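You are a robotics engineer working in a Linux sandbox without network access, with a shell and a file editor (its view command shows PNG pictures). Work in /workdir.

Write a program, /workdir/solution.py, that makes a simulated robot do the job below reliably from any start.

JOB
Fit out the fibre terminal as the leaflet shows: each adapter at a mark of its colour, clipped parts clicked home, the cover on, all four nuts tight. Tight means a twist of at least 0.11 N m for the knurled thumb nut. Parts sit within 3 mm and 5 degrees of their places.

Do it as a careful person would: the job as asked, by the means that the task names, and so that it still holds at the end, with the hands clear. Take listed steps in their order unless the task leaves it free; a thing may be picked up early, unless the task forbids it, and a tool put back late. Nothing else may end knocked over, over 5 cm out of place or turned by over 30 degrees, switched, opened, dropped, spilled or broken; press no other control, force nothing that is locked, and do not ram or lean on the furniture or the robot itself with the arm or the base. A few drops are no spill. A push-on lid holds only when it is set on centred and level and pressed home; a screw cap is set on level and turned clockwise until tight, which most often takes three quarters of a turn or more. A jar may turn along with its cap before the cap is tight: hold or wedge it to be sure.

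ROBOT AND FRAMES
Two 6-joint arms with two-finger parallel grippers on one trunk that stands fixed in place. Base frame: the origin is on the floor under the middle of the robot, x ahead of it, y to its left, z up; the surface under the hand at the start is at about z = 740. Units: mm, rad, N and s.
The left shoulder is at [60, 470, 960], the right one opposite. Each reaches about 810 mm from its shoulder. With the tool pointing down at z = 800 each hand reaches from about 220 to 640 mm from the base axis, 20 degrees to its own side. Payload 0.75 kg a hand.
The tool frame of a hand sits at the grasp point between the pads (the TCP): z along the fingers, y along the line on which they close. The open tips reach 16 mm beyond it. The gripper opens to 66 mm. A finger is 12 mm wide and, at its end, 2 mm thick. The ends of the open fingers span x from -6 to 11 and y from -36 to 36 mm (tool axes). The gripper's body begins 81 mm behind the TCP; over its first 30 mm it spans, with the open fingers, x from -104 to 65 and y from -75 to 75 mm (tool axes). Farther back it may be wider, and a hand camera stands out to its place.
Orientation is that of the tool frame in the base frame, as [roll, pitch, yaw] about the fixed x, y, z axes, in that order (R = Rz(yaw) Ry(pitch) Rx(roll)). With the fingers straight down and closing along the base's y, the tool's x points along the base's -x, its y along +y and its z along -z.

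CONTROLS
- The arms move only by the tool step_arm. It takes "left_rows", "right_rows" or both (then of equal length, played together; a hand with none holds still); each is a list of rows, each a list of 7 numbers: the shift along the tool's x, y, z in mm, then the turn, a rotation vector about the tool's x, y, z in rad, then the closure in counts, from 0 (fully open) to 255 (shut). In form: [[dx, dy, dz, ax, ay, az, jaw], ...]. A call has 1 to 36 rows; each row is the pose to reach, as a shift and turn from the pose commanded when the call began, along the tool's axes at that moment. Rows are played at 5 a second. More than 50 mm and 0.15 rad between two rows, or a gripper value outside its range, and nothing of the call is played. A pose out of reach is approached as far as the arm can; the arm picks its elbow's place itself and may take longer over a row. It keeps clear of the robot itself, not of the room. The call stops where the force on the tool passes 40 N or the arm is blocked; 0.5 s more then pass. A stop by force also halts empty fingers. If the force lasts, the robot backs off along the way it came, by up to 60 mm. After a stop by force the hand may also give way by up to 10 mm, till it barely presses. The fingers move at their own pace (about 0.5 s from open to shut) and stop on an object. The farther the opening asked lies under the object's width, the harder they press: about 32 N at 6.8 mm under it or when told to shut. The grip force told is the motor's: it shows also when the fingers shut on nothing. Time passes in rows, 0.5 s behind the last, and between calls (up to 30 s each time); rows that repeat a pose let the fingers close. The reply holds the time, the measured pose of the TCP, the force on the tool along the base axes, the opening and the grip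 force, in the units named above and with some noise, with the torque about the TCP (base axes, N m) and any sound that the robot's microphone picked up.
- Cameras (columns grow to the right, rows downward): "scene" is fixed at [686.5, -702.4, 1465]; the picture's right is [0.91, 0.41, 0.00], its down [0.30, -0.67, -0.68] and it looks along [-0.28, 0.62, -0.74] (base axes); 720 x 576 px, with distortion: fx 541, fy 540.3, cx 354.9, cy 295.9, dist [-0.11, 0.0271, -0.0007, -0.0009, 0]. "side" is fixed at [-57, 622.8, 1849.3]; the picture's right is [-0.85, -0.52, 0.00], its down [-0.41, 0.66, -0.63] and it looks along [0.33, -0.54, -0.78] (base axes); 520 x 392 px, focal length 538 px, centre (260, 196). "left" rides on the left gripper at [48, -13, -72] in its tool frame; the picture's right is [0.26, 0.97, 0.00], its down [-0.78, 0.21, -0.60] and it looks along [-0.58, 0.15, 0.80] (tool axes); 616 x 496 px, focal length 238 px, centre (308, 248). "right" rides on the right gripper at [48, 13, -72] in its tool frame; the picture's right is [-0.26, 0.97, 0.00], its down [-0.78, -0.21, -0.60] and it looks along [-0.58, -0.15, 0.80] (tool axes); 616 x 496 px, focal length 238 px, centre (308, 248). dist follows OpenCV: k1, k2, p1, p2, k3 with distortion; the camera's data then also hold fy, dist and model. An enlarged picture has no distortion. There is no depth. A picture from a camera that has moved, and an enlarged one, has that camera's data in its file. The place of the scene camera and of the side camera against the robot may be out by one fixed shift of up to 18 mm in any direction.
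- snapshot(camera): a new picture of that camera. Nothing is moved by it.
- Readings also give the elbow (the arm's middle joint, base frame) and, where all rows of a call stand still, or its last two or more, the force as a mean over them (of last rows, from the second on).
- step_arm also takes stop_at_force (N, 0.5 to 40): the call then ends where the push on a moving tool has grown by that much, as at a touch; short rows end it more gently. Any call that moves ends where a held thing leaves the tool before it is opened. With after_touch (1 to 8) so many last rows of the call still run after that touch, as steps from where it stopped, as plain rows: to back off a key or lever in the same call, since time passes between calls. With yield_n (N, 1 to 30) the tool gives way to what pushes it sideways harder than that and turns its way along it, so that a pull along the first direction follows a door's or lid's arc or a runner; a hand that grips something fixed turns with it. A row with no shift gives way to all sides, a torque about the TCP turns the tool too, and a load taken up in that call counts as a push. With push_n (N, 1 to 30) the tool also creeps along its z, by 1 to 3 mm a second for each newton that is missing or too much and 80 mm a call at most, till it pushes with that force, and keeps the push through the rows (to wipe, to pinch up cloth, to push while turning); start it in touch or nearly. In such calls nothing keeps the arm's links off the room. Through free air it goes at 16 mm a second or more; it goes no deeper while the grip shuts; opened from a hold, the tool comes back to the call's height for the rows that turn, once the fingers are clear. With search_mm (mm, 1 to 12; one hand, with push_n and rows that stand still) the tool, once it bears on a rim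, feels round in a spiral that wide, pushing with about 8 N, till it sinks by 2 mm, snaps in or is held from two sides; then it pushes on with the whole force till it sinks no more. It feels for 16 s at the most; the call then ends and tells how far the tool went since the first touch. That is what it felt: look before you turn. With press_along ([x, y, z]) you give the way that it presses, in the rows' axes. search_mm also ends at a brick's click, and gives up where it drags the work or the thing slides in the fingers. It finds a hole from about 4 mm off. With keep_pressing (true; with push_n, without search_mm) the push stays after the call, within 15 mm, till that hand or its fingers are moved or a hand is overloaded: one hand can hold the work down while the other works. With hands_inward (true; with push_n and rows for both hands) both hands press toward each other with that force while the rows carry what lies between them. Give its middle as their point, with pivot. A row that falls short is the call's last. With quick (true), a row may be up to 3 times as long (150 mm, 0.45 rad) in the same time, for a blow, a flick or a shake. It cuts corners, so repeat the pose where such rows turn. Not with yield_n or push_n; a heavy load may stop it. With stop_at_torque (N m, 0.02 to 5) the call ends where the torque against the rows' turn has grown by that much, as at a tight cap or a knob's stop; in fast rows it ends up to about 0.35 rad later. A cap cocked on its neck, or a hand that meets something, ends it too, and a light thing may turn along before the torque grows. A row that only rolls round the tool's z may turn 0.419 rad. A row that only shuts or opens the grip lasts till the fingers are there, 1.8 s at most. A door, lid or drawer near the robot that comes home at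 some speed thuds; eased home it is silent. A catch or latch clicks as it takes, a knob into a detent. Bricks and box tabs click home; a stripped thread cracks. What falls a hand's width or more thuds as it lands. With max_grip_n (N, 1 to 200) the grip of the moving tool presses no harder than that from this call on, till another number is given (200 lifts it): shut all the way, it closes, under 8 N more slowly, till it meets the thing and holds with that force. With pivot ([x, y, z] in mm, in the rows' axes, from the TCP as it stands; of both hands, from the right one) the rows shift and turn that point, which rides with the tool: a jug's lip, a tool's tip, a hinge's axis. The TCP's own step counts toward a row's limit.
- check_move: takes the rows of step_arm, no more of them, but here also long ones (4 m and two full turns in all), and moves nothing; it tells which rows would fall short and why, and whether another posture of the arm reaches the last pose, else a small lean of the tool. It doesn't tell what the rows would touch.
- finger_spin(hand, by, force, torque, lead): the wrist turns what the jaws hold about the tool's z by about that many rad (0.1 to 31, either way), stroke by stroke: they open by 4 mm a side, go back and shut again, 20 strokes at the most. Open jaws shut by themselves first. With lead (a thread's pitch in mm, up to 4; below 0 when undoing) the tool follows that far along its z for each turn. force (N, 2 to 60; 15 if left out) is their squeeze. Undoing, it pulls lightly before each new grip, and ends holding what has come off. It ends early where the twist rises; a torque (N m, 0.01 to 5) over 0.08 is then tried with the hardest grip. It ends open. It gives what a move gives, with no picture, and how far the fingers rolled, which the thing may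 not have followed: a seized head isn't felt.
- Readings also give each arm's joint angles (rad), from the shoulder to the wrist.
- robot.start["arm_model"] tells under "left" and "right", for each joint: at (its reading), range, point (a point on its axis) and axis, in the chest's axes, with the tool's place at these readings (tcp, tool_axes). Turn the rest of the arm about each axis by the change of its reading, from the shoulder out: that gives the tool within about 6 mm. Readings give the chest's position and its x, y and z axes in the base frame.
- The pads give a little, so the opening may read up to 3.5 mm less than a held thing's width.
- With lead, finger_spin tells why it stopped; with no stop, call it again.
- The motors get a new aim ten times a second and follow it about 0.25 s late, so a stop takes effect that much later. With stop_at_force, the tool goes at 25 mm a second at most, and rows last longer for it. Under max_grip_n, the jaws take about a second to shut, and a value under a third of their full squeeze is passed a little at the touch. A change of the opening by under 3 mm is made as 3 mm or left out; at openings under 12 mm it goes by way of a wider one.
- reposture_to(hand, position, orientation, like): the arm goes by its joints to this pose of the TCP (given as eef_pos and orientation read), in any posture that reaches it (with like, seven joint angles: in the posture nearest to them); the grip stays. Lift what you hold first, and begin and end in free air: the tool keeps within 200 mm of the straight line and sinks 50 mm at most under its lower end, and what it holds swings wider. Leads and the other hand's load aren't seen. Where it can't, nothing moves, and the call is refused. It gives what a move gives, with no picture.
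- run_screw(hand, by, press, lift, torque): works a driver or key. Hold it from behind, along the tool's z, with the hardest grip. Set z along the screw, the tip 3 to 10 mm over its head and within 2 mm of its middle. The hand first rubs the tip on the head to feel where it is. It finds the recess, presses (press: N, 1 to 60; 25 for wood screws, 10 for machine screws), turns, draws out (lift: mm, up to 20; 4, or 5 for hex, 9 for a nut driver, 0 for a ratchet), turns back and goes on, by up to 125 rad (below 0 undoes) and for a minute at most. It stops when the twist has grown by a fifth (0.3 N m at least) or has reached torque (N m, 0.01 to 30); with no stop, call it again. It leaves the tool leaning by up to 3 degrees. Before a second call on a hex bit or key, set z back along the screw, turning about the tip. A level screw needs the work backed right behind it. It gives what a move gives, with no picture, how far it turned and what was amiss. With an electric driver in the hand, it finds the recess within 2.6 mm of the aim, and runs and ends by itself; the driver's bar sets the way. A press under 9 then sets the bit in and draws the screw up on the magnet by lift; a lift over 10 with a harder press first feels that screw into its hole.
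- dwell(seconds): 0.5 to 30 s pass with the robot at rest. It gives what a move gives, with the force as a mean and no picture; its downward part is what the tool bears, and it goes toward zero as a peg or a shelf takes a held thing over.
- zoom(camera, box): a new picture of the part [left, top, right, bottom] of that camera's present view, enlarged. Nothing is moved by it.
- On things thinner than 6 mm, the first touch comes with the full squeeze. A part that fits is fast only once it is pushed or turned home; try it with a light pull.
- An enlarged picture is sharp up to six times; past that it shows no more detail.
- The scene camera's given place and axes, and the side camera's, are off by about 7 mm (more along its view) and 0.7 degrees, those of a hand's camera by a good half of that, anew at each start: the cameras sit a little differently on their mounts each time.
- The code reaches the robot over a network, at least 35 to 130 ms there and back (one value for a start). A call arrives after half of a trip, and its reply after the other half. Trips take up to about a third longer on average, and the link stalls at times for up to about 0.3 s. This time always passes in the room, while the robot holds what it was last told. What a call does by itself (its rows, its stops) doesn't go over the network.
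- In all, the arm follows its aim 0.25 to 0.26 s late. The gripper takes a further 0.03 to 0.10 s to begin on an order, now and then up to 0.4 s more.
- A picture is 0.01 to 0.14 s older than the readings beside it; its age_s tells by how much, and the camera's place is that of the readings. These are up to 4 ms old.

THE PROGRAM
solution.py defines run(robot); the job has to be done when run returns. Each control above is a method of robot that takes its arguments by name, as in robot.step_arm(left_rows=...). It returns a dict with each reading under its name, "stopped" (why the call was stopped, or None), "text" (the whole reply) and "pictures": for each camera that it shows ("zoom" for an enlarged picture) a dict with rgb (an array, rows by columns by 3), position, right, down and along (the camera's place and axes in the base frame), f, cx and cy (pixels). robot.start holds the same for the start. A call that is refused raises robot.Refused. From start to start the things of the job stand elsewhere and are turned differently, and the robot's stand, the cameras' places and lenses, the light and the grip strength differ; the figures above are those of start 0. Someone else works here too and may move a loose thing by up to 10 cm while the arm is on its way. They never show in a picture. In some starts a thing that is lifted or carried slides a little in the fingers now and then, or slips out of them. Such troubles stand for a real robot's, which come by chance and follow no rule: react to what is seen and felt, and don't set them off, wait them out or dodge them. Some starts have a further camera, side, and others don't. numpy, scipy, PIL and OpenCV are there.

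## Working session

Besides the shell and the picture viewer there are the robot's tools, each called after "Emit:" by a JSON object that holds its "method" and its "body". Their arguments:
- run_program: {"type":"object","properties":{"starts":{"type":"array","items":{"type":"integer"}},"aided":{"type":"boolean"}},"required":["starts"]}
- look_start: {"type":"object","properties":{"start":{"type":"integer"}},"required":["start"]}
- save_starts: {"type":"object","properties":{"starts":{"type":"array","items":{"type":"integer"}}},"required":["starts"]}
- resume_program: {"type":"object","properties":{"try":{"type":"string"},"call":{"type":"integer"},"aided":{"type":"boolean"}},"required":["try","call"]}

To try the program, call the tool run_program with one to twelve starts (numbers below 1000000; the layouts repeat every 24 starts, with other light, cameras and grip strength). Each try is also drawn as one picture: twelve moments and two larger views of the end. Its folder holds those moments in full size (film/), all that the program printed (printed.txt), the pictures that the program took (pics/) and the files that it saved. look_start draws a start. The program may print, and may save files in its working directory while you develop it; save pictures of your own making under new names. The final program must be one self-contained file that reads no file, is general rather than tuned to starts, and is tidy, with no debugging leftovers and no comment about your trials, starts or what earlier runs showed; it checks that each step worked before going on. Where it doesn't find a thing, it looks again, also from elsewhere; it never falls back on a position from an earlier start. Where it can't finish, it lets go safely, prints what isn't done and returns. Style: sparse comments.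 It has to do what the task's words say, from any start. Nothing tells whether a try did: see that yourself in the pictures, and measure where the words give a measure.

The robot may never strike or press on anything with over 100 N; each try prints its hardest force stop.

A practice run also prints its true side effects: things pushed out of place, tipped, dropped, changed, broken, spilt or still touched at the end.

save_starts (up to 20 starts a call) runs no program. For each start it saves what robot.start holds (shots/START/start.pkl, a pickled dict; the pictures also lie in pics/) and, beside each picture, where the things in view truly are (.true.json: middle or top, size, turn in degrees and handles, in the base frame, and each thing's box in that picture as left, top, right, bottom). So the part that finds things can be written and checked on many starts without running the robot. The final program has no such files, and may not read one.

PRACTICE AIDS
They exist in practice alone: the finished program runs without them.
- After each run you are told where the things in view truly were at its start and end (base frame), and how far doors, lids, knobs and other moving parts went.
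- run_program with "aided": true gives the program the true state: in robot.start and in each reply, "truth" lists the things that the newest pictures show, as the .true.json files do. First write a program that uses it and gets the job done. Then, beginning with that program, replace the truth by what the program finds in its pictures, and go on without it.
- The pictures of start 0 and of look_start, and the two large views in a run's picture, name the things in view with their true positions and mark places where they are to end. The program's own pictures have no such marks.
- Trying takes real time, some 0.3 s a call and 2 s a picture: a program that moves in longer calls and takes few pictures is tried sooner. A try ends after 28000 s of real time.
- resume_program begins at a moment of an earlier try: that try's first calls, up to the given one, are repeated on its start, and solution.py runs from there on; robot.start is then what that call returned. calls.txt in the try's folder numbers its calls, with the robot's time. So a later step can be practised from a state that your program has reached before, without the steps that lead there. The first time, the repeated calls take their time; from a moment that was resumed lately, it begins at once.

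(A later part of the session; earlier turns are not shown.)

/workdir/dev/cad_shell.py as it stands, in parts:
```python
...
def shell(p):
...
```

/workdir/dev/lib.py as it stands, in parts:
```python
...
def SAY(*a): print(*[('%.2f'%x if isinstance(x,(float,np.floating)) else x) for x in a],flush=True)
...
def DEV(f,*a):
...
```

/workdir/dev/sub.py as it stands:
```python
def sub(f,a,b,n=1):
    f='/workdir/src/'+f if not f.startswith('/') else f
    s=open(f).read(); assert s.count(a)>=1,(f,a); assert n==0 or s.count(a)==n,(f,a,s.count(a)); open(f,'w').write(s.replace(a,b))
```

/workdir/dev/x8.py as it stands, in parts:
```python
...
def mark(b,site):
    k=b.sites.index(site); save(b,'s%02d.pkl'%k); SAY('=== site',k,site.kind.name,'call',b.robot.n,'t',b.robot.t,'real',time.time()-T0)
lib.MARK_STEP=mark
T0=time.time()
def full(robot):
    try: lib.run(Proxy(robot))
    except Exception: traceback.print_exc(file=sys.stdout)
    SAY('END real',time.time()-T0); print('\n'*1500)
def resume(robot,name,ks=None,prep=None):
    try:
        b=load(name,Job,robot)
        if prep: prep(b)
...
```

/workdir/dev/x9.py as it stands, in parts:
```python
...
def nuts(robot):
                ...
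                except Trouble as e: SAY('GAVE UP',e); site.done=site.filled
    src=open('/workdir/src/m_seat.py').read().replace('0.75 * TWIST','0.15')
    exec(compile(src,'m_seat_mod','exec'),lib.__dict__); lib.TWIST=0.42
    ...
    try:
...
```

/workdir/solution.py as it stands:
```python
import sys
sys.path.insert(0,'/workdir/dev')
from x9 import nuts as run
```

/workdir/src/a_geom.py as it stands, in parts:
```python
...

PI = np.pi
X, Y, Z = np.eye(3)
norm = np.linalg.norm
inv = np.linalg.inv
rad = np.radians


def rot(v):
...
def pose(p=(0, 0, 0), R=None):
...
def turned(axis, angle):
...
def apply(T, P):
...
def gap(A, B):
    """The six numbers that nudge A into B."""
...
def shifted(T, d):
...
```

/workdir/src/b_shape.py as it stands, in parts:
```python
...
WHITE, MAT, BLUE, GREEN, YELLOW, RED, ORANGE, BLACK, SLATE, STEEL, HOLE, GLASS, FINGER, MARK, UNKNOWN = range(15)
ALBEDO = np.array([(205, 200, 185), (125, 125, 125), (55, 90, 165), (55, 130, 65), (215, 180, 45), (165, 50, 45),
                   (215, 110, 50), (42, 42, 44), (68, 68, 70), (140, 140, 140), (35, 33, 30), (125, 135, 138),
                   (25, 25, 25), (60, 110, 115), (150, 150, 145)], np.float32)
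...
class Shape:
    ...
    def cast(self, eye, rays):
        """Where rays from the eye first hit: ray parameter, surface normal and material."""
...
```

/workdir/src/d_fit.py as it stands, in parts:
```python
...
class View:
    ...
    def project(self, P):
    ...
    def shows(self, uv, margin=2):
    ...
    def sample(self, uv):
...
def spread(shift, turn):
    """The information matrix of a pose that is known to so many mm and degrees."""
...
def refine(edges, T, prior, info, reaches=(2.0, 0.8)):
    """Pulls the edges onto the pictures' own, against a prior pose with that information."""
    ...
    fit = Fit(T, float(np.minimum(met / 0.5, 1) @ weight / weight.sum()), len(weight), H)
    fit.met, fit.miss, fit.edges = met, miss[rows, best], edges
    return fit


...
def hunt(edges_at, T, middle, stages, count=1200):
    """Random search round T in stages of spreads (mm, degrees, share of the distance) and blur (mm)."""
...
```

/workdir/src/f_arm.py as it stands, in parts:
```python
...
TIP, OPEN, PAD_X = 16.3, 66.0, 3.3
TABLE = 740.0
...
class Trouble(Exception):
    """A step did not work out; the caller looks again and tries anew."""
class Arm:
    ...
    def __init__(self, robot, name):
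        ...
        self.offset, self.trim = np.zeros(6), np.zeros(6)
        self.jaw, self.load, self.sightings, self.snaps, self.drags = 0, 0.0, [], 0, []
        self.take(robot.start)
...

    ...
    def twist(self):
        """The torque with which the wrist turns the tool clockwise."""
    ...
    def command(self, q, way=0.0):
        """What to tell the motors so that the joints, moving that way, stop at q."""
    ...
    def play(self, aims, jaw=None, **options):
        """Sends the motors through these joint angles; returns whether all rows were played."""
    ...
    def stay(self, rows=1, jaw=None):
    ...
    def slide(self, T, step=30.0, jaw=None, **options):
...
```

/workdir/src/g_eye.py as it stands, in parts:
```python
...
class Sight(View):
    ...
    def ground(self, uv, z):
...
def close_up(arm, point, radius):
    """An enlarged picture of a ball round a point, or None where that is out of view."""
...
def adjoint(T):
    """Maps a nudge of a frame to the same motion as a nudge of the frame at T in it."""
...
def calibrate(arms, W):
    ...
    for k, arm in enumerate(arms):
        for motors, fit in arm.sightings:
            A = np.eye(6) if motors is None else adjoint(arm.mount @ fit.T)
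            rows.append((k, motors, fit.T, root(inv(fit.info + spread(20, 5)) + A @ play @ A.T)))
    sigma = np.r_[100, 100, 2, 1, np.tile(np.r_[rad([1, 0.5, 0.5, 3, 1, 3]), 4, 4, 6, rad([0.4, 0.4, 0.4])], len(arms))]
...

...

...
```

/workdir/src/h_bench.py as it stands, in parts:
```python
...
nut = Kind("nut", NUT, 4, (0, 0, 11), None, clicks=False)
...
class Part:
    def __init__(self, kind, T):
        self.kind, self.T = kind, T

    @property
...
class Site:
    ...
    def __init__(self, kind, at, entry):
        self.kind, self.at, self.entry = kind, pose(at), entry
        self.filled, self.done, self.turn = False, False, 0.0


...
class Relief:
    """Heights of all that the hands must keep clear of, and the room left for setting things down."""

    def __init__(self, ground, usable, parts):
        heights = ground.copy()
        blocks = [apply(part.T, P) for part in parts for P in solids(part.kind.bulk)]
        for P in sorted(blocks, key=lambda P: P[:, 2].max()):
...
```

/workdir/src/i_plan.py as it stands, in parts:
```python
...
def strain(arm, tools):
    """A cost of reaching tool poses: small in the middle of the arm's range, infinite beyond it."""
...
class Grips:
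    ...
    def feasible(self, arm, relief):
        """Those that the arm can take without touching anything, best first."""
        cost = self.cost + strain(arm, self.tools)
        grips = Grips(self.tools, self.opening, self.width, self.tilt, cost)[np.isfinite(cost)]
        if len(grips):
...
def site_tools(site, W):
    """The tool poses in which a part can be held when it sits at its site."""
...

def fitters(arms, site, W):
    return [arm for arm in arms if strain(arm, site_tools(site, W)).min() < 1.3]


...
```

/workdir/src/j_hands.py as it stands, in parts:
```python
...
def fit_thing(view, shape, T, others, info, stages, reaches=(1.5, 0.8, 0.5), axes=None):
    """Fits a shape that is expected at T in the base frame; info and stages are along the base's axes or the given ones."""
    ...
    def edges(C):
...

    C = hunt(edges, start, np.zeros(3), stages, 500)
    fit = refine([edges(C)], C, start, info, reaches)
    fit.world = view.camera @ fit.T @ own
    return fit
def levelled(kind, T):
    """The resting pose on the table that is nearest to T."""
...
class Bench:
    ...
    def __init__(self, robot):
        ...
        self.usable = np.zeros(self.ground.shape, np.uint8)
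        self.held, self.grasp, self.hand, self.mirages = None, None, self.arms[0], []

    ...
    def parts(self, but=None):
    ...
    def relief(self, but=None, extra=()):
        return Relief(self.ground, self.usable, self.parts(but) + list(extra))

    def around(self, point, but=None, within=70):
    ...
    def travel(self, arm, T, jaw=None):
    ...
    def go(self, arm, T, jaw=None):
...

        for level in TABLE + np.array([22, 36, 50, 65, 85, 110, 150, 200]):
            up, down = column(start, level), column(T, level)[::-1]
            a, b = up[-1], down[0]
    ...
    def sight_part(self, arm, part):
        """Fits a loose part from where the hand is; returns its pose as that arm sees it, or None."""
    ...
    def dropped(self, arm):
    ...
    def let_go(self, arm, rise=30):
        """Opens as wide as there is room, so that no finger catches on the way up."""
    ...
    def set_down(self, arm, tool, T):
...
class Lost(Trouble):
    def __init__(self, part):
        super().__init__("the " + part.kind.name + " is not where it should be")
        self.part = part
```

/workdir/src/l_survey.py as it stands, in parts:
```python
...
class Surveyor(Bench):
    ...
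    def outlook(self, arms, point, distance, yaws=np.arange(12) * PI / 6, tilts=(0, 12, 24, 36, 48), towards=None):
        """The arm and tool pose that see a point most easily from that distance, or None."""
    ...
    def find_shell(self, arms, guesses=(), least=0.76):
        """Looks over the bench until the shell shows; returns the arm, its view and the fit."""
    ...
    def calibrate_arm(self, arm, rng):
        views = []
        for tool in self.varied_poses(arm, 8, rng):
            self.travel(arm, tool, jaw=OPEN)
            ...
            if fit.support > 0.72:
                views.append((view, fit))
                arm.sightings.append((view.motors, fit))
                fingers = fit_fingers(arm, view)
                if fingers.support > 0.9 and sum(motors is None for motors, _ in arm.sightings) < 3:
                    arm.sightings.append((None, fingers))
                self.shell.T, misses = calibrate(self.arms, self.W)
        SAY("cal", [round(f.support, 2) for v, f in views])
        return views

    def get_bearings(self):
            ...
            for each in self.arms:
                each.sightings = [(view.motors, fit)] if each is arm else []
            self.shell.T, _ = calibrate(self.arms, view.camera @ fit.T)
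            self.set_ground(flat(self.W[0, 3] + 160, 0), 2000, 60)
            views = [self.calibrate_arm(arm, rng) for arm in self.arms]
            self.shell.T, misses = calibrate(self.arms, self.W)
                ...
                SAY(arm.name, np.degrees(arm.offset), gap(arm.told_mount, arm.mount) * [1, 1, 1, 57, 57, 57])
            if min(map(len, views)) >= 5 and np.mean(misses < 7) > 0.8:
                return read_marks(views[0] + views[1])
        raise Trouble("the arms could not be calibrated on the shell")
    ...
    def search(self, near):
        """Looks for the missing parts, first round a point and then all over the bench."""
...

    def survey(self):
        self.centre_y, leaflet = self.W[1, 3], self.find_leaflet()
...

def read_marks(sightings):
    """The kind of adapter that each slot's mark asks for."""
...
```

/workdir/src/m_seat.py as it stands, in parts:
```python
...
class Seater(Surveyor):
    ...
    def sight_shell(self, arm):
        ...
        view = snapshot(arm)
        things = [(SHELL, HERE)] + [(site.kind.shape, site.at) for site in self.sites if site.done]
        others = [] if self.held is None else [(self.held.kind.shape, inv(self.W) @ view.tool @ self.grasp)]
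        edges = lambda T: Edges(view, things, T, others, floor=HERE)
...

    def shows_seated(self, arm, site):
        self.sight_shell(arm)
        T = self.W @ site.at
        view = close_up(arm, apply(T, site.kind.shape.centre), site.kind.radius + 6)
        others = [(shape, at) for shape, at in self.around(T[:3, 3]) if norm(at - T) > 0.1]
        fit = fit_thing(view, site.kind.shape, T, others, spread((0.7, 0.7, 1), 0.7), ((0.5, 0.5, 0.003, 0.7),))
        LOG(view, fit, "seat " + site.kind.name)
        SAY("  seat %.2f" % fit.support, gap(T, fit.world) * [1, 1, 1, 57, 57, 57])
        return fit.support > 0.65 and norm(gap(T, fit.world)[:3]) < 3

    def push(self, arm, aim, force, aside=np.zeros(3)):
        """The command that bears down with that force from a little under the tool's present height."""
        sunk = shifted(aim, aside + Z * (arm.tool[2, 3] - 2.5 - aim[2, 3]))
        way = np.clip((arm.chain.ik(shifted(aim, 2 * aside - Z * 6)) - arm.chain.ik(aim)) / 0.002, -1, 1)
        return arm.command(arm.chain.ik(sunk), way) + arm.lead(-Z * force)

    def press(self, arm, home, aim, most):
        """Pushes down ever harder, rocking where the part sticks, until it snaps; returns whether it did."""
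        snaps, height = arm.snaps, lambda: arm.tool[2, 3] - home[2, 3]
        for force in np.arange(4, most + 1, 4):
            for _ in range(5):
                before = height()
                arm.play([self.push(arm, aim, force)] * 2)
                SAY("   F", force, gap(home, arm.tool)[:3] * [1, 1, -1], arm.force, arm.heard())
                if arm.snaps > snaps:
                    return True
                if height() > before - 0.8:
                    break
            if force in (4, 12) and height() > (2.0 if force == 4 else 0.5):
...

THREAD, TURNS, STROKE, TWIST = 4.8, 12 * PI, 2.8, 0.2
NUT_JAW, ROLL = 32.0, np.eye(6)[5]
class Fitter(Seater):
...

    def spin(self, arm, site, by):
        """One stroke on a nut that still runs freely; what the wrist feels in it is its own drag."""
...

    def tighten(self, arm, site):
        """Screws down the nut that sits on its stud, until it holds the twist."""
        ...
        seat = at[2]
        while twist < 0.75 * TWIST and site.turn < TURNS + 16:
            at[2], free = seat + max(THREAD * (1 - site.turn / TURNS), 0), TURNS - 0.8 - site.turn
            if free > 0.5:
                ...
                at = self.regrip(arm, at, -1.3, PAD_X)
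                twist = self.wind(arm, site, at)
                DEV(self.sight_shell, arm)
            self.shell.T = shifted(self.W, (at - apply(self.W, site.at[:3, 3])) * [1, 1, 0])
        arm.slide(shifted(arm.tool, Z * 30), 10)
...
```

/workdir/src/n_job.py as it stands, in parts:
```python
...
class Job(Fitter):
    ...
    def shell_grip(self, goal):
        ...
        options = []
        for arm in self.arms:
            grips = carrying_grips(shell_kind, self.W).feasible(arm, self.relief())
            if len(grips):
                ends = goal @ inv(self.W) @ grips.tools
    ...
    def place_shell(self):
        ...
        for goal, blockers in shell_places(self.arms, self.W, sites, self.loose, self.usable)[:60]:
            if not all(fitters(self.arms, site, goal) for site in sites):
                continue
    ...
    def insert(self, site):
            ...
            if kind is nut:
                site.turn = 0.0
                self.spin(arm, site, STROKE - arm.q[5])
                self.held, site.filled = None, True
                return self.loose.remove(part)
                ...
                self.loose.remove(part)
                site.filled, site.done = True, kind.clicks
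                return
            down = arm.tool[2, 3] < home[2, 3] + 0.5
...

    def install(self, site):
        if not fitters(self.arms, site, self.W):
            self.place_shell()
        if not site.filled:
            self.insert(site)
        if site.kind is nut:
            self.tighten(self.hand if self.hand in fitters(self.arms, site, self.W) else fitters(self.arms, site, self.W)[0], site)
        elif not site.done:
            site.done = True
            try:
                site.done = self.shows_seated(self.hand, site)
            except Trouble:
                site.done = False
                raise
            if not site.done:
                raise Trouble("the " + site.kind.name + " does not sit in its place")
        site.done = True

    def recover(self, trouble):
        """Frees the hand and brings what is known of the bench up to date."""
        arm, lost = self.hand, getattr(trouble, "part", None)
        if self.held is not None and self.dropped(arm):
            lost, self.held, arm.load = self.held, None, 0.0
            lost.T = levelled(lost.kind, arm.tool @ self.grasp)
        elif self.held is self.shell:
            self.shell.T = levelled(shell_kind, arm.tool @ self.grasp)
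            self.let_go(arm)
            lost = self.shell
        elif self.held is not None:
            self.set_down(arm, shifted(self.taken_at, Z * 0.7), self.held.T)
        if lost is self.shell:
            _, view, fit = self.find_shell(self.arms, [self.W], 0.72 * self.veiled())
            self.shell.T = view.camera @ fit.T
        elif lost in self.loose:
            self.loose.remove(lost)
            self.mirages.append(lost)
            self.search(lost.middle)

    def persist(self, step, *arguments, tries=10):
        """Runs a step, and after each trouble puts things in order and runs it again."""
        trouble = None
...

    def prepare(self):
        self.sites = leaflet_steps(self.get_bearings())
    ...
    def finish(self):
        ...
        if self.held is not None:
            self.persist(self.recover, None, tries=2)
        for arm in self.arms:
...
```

```bash
cd /workdir/dev; python3 - <<'E'
from sub import sub
sub('b_shape.py','(35, 33, 30)','(16, 16, 16)')
sub('j_hands.py','''    C = hunt(edges, start, np.zeros(3), stages, 500)
    fit = refine([edges(C)], C, start, info, reaches)
    fit.world''','''    fit = Fit(start, -1)
    for first in range(len(stages)):
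        if fit.support < 0.85:
            C = hunt(edges, start, np.zeros(3), stages[first:], 500)
            fit = max(fit, refine([edges(C)], C, start, info, reaches), key=lambda fit: fit.support)
    fit.world''')
sub('l_survey.py','''        views = []
        for tool in self.varied_poses''','''        """Calibrates the arm on the shell; returns how blue its marks are in each good view."""
        marks = []
        for tool in self.varied_poses''')
sub('l_survey.py','''                views.append((view, fit))
                arm.sightings.append((view.motors, fit))
''','''                marks.append(blueness_of_marks(view, fit.T))
                arm.sightings.append((view.motors, fit.T, fit.info))
''')
sub('l_survey.py','''sum(motors is None for motors, _ in arm.sightings) < 3:
                    arm.sightings.append((None, fingers))''','''sum(seen[0] is None for seen in arm.sightings) < 3:
                    arm.sightings.append((None, fingers.T, fingers.info))''')
sub('l_survey.py','''        SAY("cal", [round(f.support, 2) for v, f in views])
        return views
''','''            SAY("cal", fit.support)
        return marks
''')
sub('l_survey.py','[(view.motors, fit)] if each','[(view.motors, fit.T, fit.info)] if each')
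sub('l_survey.py','views = [self.calibrate_arm','marks = [self.calibrate_arm')
sub('l_survey.py','''min(map(len, views)) >= 5 and np.mean(misses < 7) > 0.8:
                return read_marks(views[0] + views[1])''','''min(map(len, marks)) >= 5 and np.mean(misses < 7) > 0.8:
                return adapters_for(np.array(marks[0] + marks[1]))''')
s=open('/workdir/src/l_survey.py').read()
s=s[:s.index('def read_marks')]+'''def blueness_of_marks(view, T):
    """How much bluer than green each slot's mark looks; not a number where it is hidden."""
    marks, eye = np.array([(x, MARK_Y, 4.05) for x in SLOTS]), inv(T)[:3, 3]
    uv = view.project(apply(T, marks))
    colours = view.sample(uv[None])[0]
    return np.where(view.shows(uv) & (SHELL.cast(eye, marks - eye)[2] == MARK), colours[:, 2] - colours[:, 1], np.nan)


def adapters_for(blueness):
    """The kind of adapter that each slot's mark asks for."""
    if np.isnan(blueness).all(0).any():
        raise Trouble("a slot's mark was never in view")
    rank = np.argsort(np.argsort(-np.nanmedian(blueness, 0)))
    SAY("marks", np.nanmedian(blueness, 0), np.isfinite(blueness).sum(0))
    return [blue_adapter if r < blue_adapter.count else green_adapter for r in rank]
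'''
open('/workdir/src/l_survey.py','w').write(s)
sub('g_eye.py','''        for motors, fit in arm.sightings:
            A = np.eye(6) if motors is None else adjoint(arm.mount @ fit.T)
            rows.append((k, motors, fit.T, root(inv(fit.info + spread(20, 5)) + A @ play @ A.T)))''','''        for motors, T, info in arm.sightings:
            A = np.eye(6) if motors is None else adjoint(arm.mount @ T)
            rows.append((k, motors, T, root(inv(info + spread(20, 5)) + A @ play @ A.T)))''')
sub('a_geom.py','PI = np.pi\n','cv2.setNumThreads(1)\n\nPI = np.pi\n')
s=open('/workdir/src/m_seat.py').read()
a=s.index('    def spin(self'); b=s.index('    def tighten(self')
s=s[:a]+'''    def bearing_down(self, arm, force):
        """What to add to the command so that the hand holds the shell still while it turns a nut."""
        return self.push(arm, arm.tool, force) - arm.command(arm.q)

    def spin(self, arm, site, by):
        """One stroke on a nut that still runs freely; what the wrist feels in it is its own drag."""
        start, rest, aim = arm.q[5], arm.aim, arm.aim + self.bearing_down(arm, 3)
        before = arm.tool
        if arm.play([aim + ROLL * a for a in np.linspace(0, by, int(by / 0.3) + 2)], stop_at_torque=0.25):
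            arm.drags.append(arm.twist)
        turn = arm.q[5] - start
        site.turn += turn
        SAY("spin %.2f" % site.turn, (arm.tool - before)[:3, 3], "F", arm.force, "twist", arm.twist, arm.opening)
        arm.play([rest + ROLL * turn])
        arm.stay(2, jaw=NUT_JAW)

    def wind(self, arm, site, at):
        """Turns the nut bit by bit until it holds or the pads ride up its knurl; returns the twist that it took."""
        start, rest, tool = arm.q[5], arm.aim, arm.tool
        aim, twists, openings = rest + self.bearing_down(arm, 7), [0.0], [arm.opening]
        for turn in np.arange(0.2, 2.7, 0.2):
            pivoted = arm.chain.ik(pose(at) @ turned(Z, -turn) @ pose(-at) @ tool) - arm.chain.ik(tool)
            free = arm.play([aim + pivoted])
            twists.append(arm.twist - np.median(arm.drags))
            openings.append(arm.opening)
            held = np.convolve(twists, (0.5, 0.5), "valid").max()
            SAY("   wind %.2f" % (site.turn + arm.q[5] - start), twists[-1], arm.opening, apply(arm.tool @ inv(tool), at) - at, arm.force)
            slipping = held > TWIST and (twists[-1] < held - 0.05 or arm.opening > min(openings) + 0.6)
            if not free or slipping or held > 1.5 * TWIST or arm.opening < 14.5:
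                break
        site.turn += arm.q[5] - start
        arm.play([rest + pivoted])
        arm.stay(2, jaw=NUT_JAW)
        return held

'''+s[b:]
s=s.replace('0.75 * TWIST','TWIST').replace('12 * PI, 2.8, 0.2','12 * PI, 2.8, 0.18').replace('TURNS - 0.8 - site.turn','TURNS - 0.4 - site.turn')
s=s.replace('''                twist = self.wind(arm, site, at)
                DEV(self.sight_shell, arm)
''','''                twist = self.wind(arm, site, at)
            DEV(self.sight_shell, arm)
''')
open('/workdir/src/m_seat.py','w').write(s)
sub('n_job.py','''                site.turn = 0.0
''','''                site.turn = 0.0
                arm.play([arm.command(arm.q)])
''')
E
sed -n '/def tighten/,$p' /workdir/src/m_seat.py
```

```text
    def tighten(self, arm, site):
        """Screws down the nut that sits on its stud, until it holds the twist."""
        at, twist = apply(self.W, site.at[:3, 3]), 0.0
        if norm(apply(arm.tool, Z * (TIP + 7)) - at) > 12:
            self.travel(arm, self.round_nut(arm, at + Z * 22, -STROKE, 0), jaw=NUT_JAW)
            self.sight_shell(arm)
            at = apply(self.W, site.at[:3, 3])
        seat = at[2]
        while twist < TWIST and site.turn < TURNS + 16:
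            at[2], free = seat + max(THREAD * (1 - site.turn / TURNS), 0), TURNS - 0.4 - site.turn
            if free > 0.5:
                at = self.regrip(arm, at, -STROKE, 0.8)
                self.spin(arm, site, min(free, 2 * STROKE))
            else:
                at = self.regrip(arm, at, -1.3, PAD_X)
                twist = self.wind(arm, site, at)
            DEV(self.sight_shell, arm)
            self.shell.T = shifted(self.W, (at - apply(self.W, site.at[:3, 3])) * [1, 1, 0])
        arm.slide(shifted(arm.tool, Z * 30), 10)
        if twist < TWIST or not self.shows_seated(arm, site):
            raise Trouble("the nut does not come tight")
```

```bash
cd /workdir/dev; python3 - <<'E'
from sub import sub
sub('f_arm.py','0, 0.0, [], 0, []','0, 0.0, [], 0, [0.13]')
sub('m_seat.py','12 * PI, 2.8, 0.18','12 * PI, 2.8, 0.2')
sub('h_bench.py','''        self.kind, self.T = kind, T
''','''        self.kind, self.T, self.lost = kind, T, False
''')
sub('j_hands.py','''        self.part = part
''','''        part.lost = True
''')
sub('j_hands.py','''self.held, self.grasp, self.hand, self.mirages = None, None, self.arms[0], []''',
 '''self.held, self.grasp, self.hand, self.mirages, self.setbacks = None, None, self.arms[0], [], 0''')
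sub('j_hands.py','''Relief(self.ground, self.usable, self.parts(but) + list(extra))''','''Relief(self.ground, self.usable, self.parts(but) + list(extra), 0.7 * max(self.setbacks - 1, 0))''')
sub('h_bench.py','''    def __init__(self, ground, usable, parts):
        heights = ground.copy()
''','''    def __init__(self, ground, usable, parts, whim=0.0):
        heights, self.whim = ground.copy(), whim
''')
sub('h_bench.py','''and the room left for setting things down."""''','''and the room left for setting things down.

    whim shuffles the choice among good grips, so that one that has failed is not tried for ever."""''')
sub('i_plan.py','''        cost = self.cost + strain(arm, self.tools)
        grips =''','''        cost = self.cost + strain(arm, self.tools) + relief.whim * CHANCE.random(len(self))
        grips =''')
sub('a_geom.py','rad = np.radians\n','rad = np.radians\nCHANCE = np.random.default_rng(0)\n')
sub('j_hands.py','''        for level in TABLE + np.array([22, 36, 50, 65, 85, 110, 150, 200]):
''','''        far = norm((T - start)[:2, 3]) > 50
        for level in TABLE + np.array([22, 36, 52, 65, 85, 110, 150, 200])[2 * far:]:
''')
sub('i_plan.py','''def fitters(arms, site, W):
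    return [arm for arm in arms if strain(arm, site_tools(site, W)).min() < 1.3]
''','''def fitters(arms, site, W, limits=(1.3, 3.0)):
    """The arms that reach a site with ease, or else those that just do."""
    efforts = [strain(arm, site_tools(site, W)).min() for arm in arms]
    limit = next((limit for limit in limits if min(efforts) < limit), 0)
    return [arm for arm, effort in zip(arms, efforts) if effort < limit]
''')
sub('n_job.py','all(fitters(self.arms, site, goal) for site in sites)','all(fitters(self.arms, site, goal, (1.1,)) for site in sites)')
s=open('/workdir/src/n_job.py').read()
a=s.index('    def install(self'); b=s.index('    def prepare(self')
s=s[:a]+'''    def install(self, site):
        ahead = [other for other in self.sites if not other.done] if site.kind in (deck, cover) else [site]
        if not site.filled and not all(fitters(self.arms, other, self.W) for other in ahead):
            self.place_shell()
        if not site.filled:
            self.insert(site)
        if site.kind is nut:
            self.tighten(site)
        if not site.done and not self.inspect(site):
            site.filled = False
            raise Trouble("the " + site.kind.name + " does not sit in its place")
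        site.done = True

    def recover(self):
        """Frees the hand and brings what is known of the bench up to date."""
        arm, part = self.hand, self.held
        near = arm.tool[:3, 3]
        if part is self.shell or (part is not None and self.dropped(arm)):
            part.T, part.lost = levelled(part.kind, arm.tool @ self.grasp), True
            self.let_go(arm)
        elif part is not None:
            self.set_down(arm, shifted(self.taken_at, Z * 0.7), part.T)
        if self.shell.lost:
            _, view, fit = self.find_shell(self.arms, [self.W], 0.72 * self.veiled())
            self.shell.T, self.shell.lost = view.camera @ fit.T, False
        if self.setbacks in (3, 6):
            self.recheck(near)
        for part in [part for part in self.loose if part.lost]:
            self.loose.remove(part)
            self.mirages.append(part)
            self.search(part.middle)

    def persist(self, step, *arguments, tries=12):
        """Runs a step, and after each trouble puts things in order and runs it again."""
        for self.setbacks in range(tries):
            try:
                if self.setbacks and self.sites:
                    self.recover()
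                return step(*arguments)
            except (Trouble, self.robot.Refused) as error:
                trouble = str(error)
                print("Trying again:", trouble)
                SAY("  at call", self.robot.n)
        raise Trouble(trouble)

'''+s[b:]
s=s.replace('self.persist(self.recover, None, tries=2)','self.persist(self.recover, tries=2)')
open('/workdir/src/n_job.py','w').write(s)

sub('l_survey.py','''    def survey(self):''','''    def recheck(self, point):
        """Marks the parts round a point that no longer lie where they did."""
        found = self.outlook(self.arms, np.r_[point[:2], TABLE], 300)
        if found is not None:
            self.travel(*found, jaw=OPEN)
            for part in self.loose:
                if norm((part.middle - point)[:2]) < 130 and self.sight_part(found[0], part) is None:
                    part.lost = True

    def survey(self):''')
s=open('/workdir/src/m_seat.py').read()
a=s.index('    def shows_seated(self'); b=s.index('    def push(self')
s=s[:a]+'''    def shows_seated(self, arm, site):
        self.sight_shell(arm)
        T = self.W @ site.at
        view = close_up(arm, apply(T, site.kind.shape.centre), site.kind.radius + 6)
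        if view is None:
            return False
        others = [(shape, at) for shape, at in self.around(T[:3, 3]) if norm(at - T) > 0.1]
        loose = 2 if site.kind is nut and not site.tight else 0
        fit = fit_thing(view, site.kind.shape, shifted(T, Z * loose), others, spread((0.7, 0.7, 1 + loose), 0.7),
                        (((0.5, 0.5, 0.5 + loose), 0.5, 0.003, 0.7),))
        LOG(view, fit, "seat " + site.kind.name)
        SAY("  seat %.2f" % fit.support, gap(T, fit.world) * [1, 1, 1, 57, 57, 57])
        return fit.support > 0.65 and norm(gap(T, fit.world)[:3]) < 3 + 2.5 * loose

    def inspect(self, site):
        """Whether the site's part shows in its place, from where the hand is or else from other sides."""
        if not self.setbacks and self.shows_seated(self.hand, site):
            return True
        point = apply(self.W @ site.at, site.kind.shape.centre)
        for yaw in CHANCE.uniform(0, PI) + np.arange(3) * 2 * PI / 3:
            found = self.outlook(self.arms, point, 150 + site.kind.radius / 2, yaws=yaw + np.array([-0.5, 0, 0.5]))
            if found is not None:
                self.travel(*found, jaw=OPEN)
                if self.shows_seated(found[0], site):
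                    return True
        return False

'''+s[b:]
a=s.index('    def tighten(self')
s=s[:a]+'''    def tighten(self, site):
        """Screws down the nut that sits on its stud, until it holds the twist."""
        arm = self.hand
        if site.tight or (self.setbacks and not self.gripped_last(site) and not self.inspect(site)):
            return
        if not self.gripped_last(site):
            arm = fitters(self.arms, site, self.W, (1.3, np.inf))[0]
            self.travel(arm, self.round_nut(arm, apply(self.W, site.at[:3, 3]) + Z * 22, -STROKE, 0), jaw=NUT_JAW)
        at = apply(self.W, site.at[:3, 3])
        seat = at[2]
        try:
            while not site.tight and site.turn < TURNS + 16:
                at[2], free = seat + max(THREAD * (1 - site.turn / TURNS), 0), TURNS - 0.4 - site.turn
                if free > 0.5:
                    at = self.regrip(arm, at, -STROKE, 0.8)
                    self.spin(arm, site, min(free, 2 * STROKE))
                else:
                    at = self.regrip(arm, at, -1.3 + CHANCE.uniform(-1, 1) * (self.setbacks > 0), PAD_X)
                    site.tight = self.wind(arm, site, at) > TWIST
                DEV(self.sight_shell, arm)
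                self.shell.T = shifted(self.W, (at - apply(self.W, site.at[:3, 3])) * [1, 1, 0])
        finally:
            arm.slide(shifted(arm.tool, Z * 30), 10, jaw=NUT_JAW)
        if not site.tight:
            site.turn = TURNS / 2
            raise Trouble("the nut does not come tight")

    def gripped_last(self, site):
        """Whether the fingers are still round the site's nut."""
        return norm(apply(self.hand.tool, Z * (TIP + 7)) - apply(self.W, site.at[:3, 3])) < 15
'''
open('/workdir/src/m_seat.py','w').write(s)
sub('h_bench.py','self.filled, self.done, self.turn = False, False, 0.0','self.filled, self.tight, self.done, self.turn = False, False, False, 0.0')
sub('n_job.py','''                site.turn = 0.0
''','''                site.turn, site.tight = 0.0, False
''')
E
grep -n "inspect\|tighten" /workdir/src/*.py
```

```text
/workdir/src/m_seat.py:73:    def inspect(self, site):
/workdir/src/m_seat.py:208:    def tighten(self, site):
/workdir/src/m_seat.py:211:        if site.tight or (self.setbacks and not self.gripped_last(site) and not self.inspect(site)):
/workdir/src/n_job.py:116:            self.tighten(site)
/workdir/src/n_job.py:117:        if not site.done and not self.inspect(site):
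```

```bash
cd /workdir/dev; python3 - <<'E'
from sub import sub
s=open('/workdir/src/m_seat.py').read()
a=s.index('    def tighten(self')
s=s[:a]+'''    def tighten(self, site):
        """Screws down the nut that sits on its stud, until it holds the twist."""
        arm, at, snug = self.hand, apply(self.W, site.at[:3, 3]), False
        if norm(apply(arm.tool, Z * (TIP + 7)) - at) > 20:
            arm = fitters(self.arms, site, self.W, (1.3, np.inf))[0]
            self.travel(arm, self.round_nut(arm, at + Z * 22, -STROKE, 0), jaw=NUT_JAW)
        seat, winds = at[2], 0
        try:
            while not site.tight and winds < 6:
                at[2], free = seat + max(THREAD * (1 - site.turn / TURNS), 0), TURNS - 0.4 - site.turn
                if free > 0.5 and not snug:
                    at = self.regrip(arm, at, -STROKE, 0.8)
                    snug = self.spin(arm, site, min(free, 2 * STROKE))
                else:
                    at = self.regrip(arm, at, -1.3 + CHANCE.uniform(-1, 1) * (self.setbacks > 0), PAD_X)
                    site.tight, snug, winds = self.wind(arm, site, at) > TWIST - 0.01 * winds, False, winds + 1
                DEV(self.sight_shell, arm)
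                self.shell.T = shifted(self.W, (at - apply(self.W, site.at[:3, 3])) * [1, 1, 0])
        finally:
            arm.slide(shifted(arm.tool, Z * 30), 10, jaw=NUT_JAW)
        if not site.tight:
            raise Trouble("the nut does not come tight")
'''
open('/workdir/src/m_seat.py','w').write(s)
sub('m_seat.py','''        """One stroke on a nut that still runs freely; what the wrist feels in it is its own drag."""''','''        """One stroke on a nut that should still run freely; returns whether it was felt to bind."""''')
sub('m_seat.py','''        if arm.play([aim + ROLL * a for a in np.linspace(0, by, int(by / 0.3) + 2)], stop_at_torque=0.25):
            arm.drags.append(arm.twist)
        turn = arm.q[5] - start
''','''        whole = arm.play([aim + ROLL * a for a in np.linspace(0, by, int(by / 0.3) + 2)], stop_at_torque=0.25)
        binds, turn = not whole or arm.twist > np.median(arm.drags) + TWIST, arm.q[5] - start
        arm.drags += [] if binds else [arm.twist]
''')
sub('m_seat.py','''        arm.play([rest + ROLL * turn])
        arm.stay(2, jaw=NUT_JAW)
''','''        arm.play([rest + ROLL * turn])
        arm.stay(2, jaw=NUT_JAW)
        return binds
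''')
sub('m_seat.py','''        return fit.support > 0.65 and norm(gap(T, fit.world)[:3]) < 3 + 2.5 * loose
''','''        off = gap(T, fit.world)[:3]
        if loose and fit.support > 0.65 and off[2] > 3.5 and site.turn > TURNS:
            site.turn = 0.0  # it has not taken the thread
        return fit.support > 0.65 and norm(off) < 3 + 2.5 * loose
''')
sub('m_seat.py','''    def inspect(self, site):
        """Whether the site's part shows in its place, from where the hand is or else from other sides."""
        if not self.setbacks and self.shows_seated(self.hand, site):
            return True
''','''    def confirm(self, site):
        """Looks for the site's part in its place, from where the hand is and then from other sides."""
        if not self.setbacks and self.shows_seated(self.hand, site):
            return
''')
sub('m_seat.py','''                if self.shows_seated(found[0], site):
                    return True
        return False
''','''                if self.shows_seated(found[0], site):
                    return
        site.filled = False
        raise Trouble("the " + site.kind.name + " does not sit in its place")
''')
sub('n_job.py','''        ahead = [other for other in self.sites if not other.done] if site.kind in (deck, cover) else [site]
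        if not site.filled and not all(fitters(self.arms, other, self.W) for other in ahead):
            self.place_shell()
        if not site.filled:
            self.insert(site)
        if site.kind is nut:
            self.tighten(site)
        if not site.done and not self.inspect(site):
            site.filled = False
            raise Trouble("the " + site.kind.name + " does not sit in its place")
        site.done = True
''','''        if not site.filled:
            ahead = [other for other in self.sites if not other.done] if site.kind in (deck, cover) else [site]
            if not all(fitters(self.arms, other, self.W) for other in ahead):
                self.place_shell()
            self.insert(site)
        elif site.kind is nut and not site.tight:
            self.confirm(site)
        if site.kind is nut and not site.tight:
            self.tighten(site)
        self.confirm(site)
        site.done = True
''')
sub('n_job.py','''                site.filled, site.done = True, kind.clicks
''','''                site.filled = True
''')
sub('m_seat.py','''[(site.kind.shape, site.at) for site in self.sites if site.done]
        others''','''[(site.kind.shape, site.at) for site in self.sites if site.done]
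        others''')
E
cat > /workdir/dev/build.py <<'E'
import glob,ast,sys,re
src=''.join(open(f).read() for f in sorted(glob.glob('/workdir/src/*.py')))
tree=ast.parse(src); kill=set()
for n in ast.walk(tree):
    if isinstance(n,ast.Expr) and isinstance(n.value,ast.Call) and getattr(n.value.func,'id','') in('SAY','LOG','DEV','MARK_STEP'):
        kill|=set(range(n.lineno,n.end_lineno+1))
lines=[l for i,l in enumerate(src.split('\n'),1) if i not in kill and not l.endswith('#DEV')]
out='\n'.join(lines)
ast.parse(out)
open(sys.argv[1] if len(sys.argv)>1 else '/workdir/solution.py','w').write(out)
print(len(lines),'lines; longest',max(map(len,lines)))
t=ast.parse(out)
names=[n.id for n in ast.walk(t) if isinstance(n,ast.Name) and isinstance(n.ctx,ast.Load)]+[n.attr for n in ast.walk(t) if isinstance(n,ast.Attribute) and isinstance(n.ctx,ast.Load)]
for n in ast.walk(t):
    if isinstance(n,(ast.FunctionDef,ast.ClassDef)) and n.name not in names and not n.name.startswith('__'): print('unused',n.name)
    if isinstance(n,ast.Attribute) and isinstance(n.ctx,ast.Store) and n.attr not in names: print('unused attr',n.attr,n.lineno)
for n in t.body:
    if isinstance(n,ast.Assign):
        for m in ast.walk(n):
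            if isinstance(m,ast.Name) and isinstance(m.ctx,ast.Store) and m.id not in names: print('unused const',m.id)
for f in ast.walk(t):
    if isinstance(f,ast.FunctionDef):
        loads={n.id for n in ast.walk(f) if isinstance(n,ast.Name) and isinstance(n.ctx,ast.Load)}
        for n in ast.walk(f):
            if isinstance(n,ast.Name) and isinstance(n.ctx,ast.Store) and n.id not in loads and n.id!='_': print('unused local',f.name,n.id)
        for a in f.args.args:
            if a.arg not in loads and a.arg!='self': print('unused arg',f.name,a.arg)
import builtins
defined={n.id for n in ast.walk(t) if isinstance(n,ast.Name) and isinstance(n.ctx,ast.Store)}|{n.name for n in ast.walk(t) if isinstance(n,(ast.FunctionDef,ast.ClassDef))}|{n.arg for n in ast.walk(t) if isinstance(n,ast.arg)}|{(a.asname or a.name) for n in ast.walk(t) if isinstance(n,(ast.Import,ast.ImportFrom)) for a in n.names}|{n.name for n in ast.walk(t) if isinstance(n,ast.ExceptHandler)}|set(dir(builtins))
for n in ast.walk(t):
    if isinstance(n,ast.Name) and n.id not in defined: print('UNDEFINED',n.id,n.lineno)
E
python3 build.py /tmp/sol.py
python3 - <<'E'
from sub import sub
sub('/workdir/dev/x8.py','''    except Exception: traceback.print_exc(file=sys.stdout)
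    SAY('END real',time.time()-T0); print('\\n'*1500)
def resume''','''    except Exception: traceback.print_exc(file=sys.stdout)
    import resource
    SAY('END real',time.time()-T0,'cpu',time.process_time(),'rss',resource.getrusage(0).ru_maxrss//1024); print('\\n'*1500)
def resume''')
sub('/workdir/dev/x8.py',"'real',time.time()-T0)\nlib","'real',time.time()-T0,'cpu',time.process_time(),'rss',__import__('resource').getrusage(0).ru_maxrss//1024)\nlib")
E
```

```text
Traceback (most recent call last):
  File "/workdir/dev/build.py", line 9, in <module>
    ast.parse(out)
    ~~~~~~~~~^^^^^
IndentationError: expected an indented block after 'for' statement on line 1603
```

```bash
cd /workdir/dev; python3 - <<'E'
from sub import sub
sub('l_survey.py','''            for arm in self.arms:
                SAY(arm.name, np.degrees(arm.offset), gap(arm.told_mount, arm.mount) * [1, 1, 1, 57, 57, 57])
''','''            SAY([(np.degrees(arm.offset), gap(arm.told_mount, arm.mount) * [1, 1, 1, 57, 57, 57]) for arm in self.arms])
''')
sub('n_job.py','''        self.confirm(site)
        site.done = True
''','''        if not site.kind.clicks:
            self.confirm(site)
        elif not site.done:
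            site.done = True
            self.sight_shell(self.hand)
            DEV(self.shows_seated, self.hand, site)
        site.done = True
''')
sub('n_job.py','''        if self.shell.lost:
''','''        if self.shell.lost:
            arm.stay(3, jaw=OPEN)
''')
sub('m_seat.py','''        before = arm.tool
''','''        before = arm.tool  #DEV
''')
sub('d_fit.py','''    fit.met, fit.miss, fit.edges = met, miss[rows, best], edges
''','''    fit.met, fit.miss, fit.edges = met, miss[rows, best], edges  #DEV
''')
E
python3 build.py /tmp/sol.py
cat > /workdir/solution.py <<'E'
import sys
sys.path.insert(0,'/workdir/dev')
from x8 import full as run
E
cd /workdir; rm -rf runs/031_start[0146] runs/02[0-9]_start*/pics runs/01*/pics
```

```text
2111 lines; longest 128
unused run
unused local calibrate_arm misses
unused local get_bearings attempt
unused local enter attempt
```

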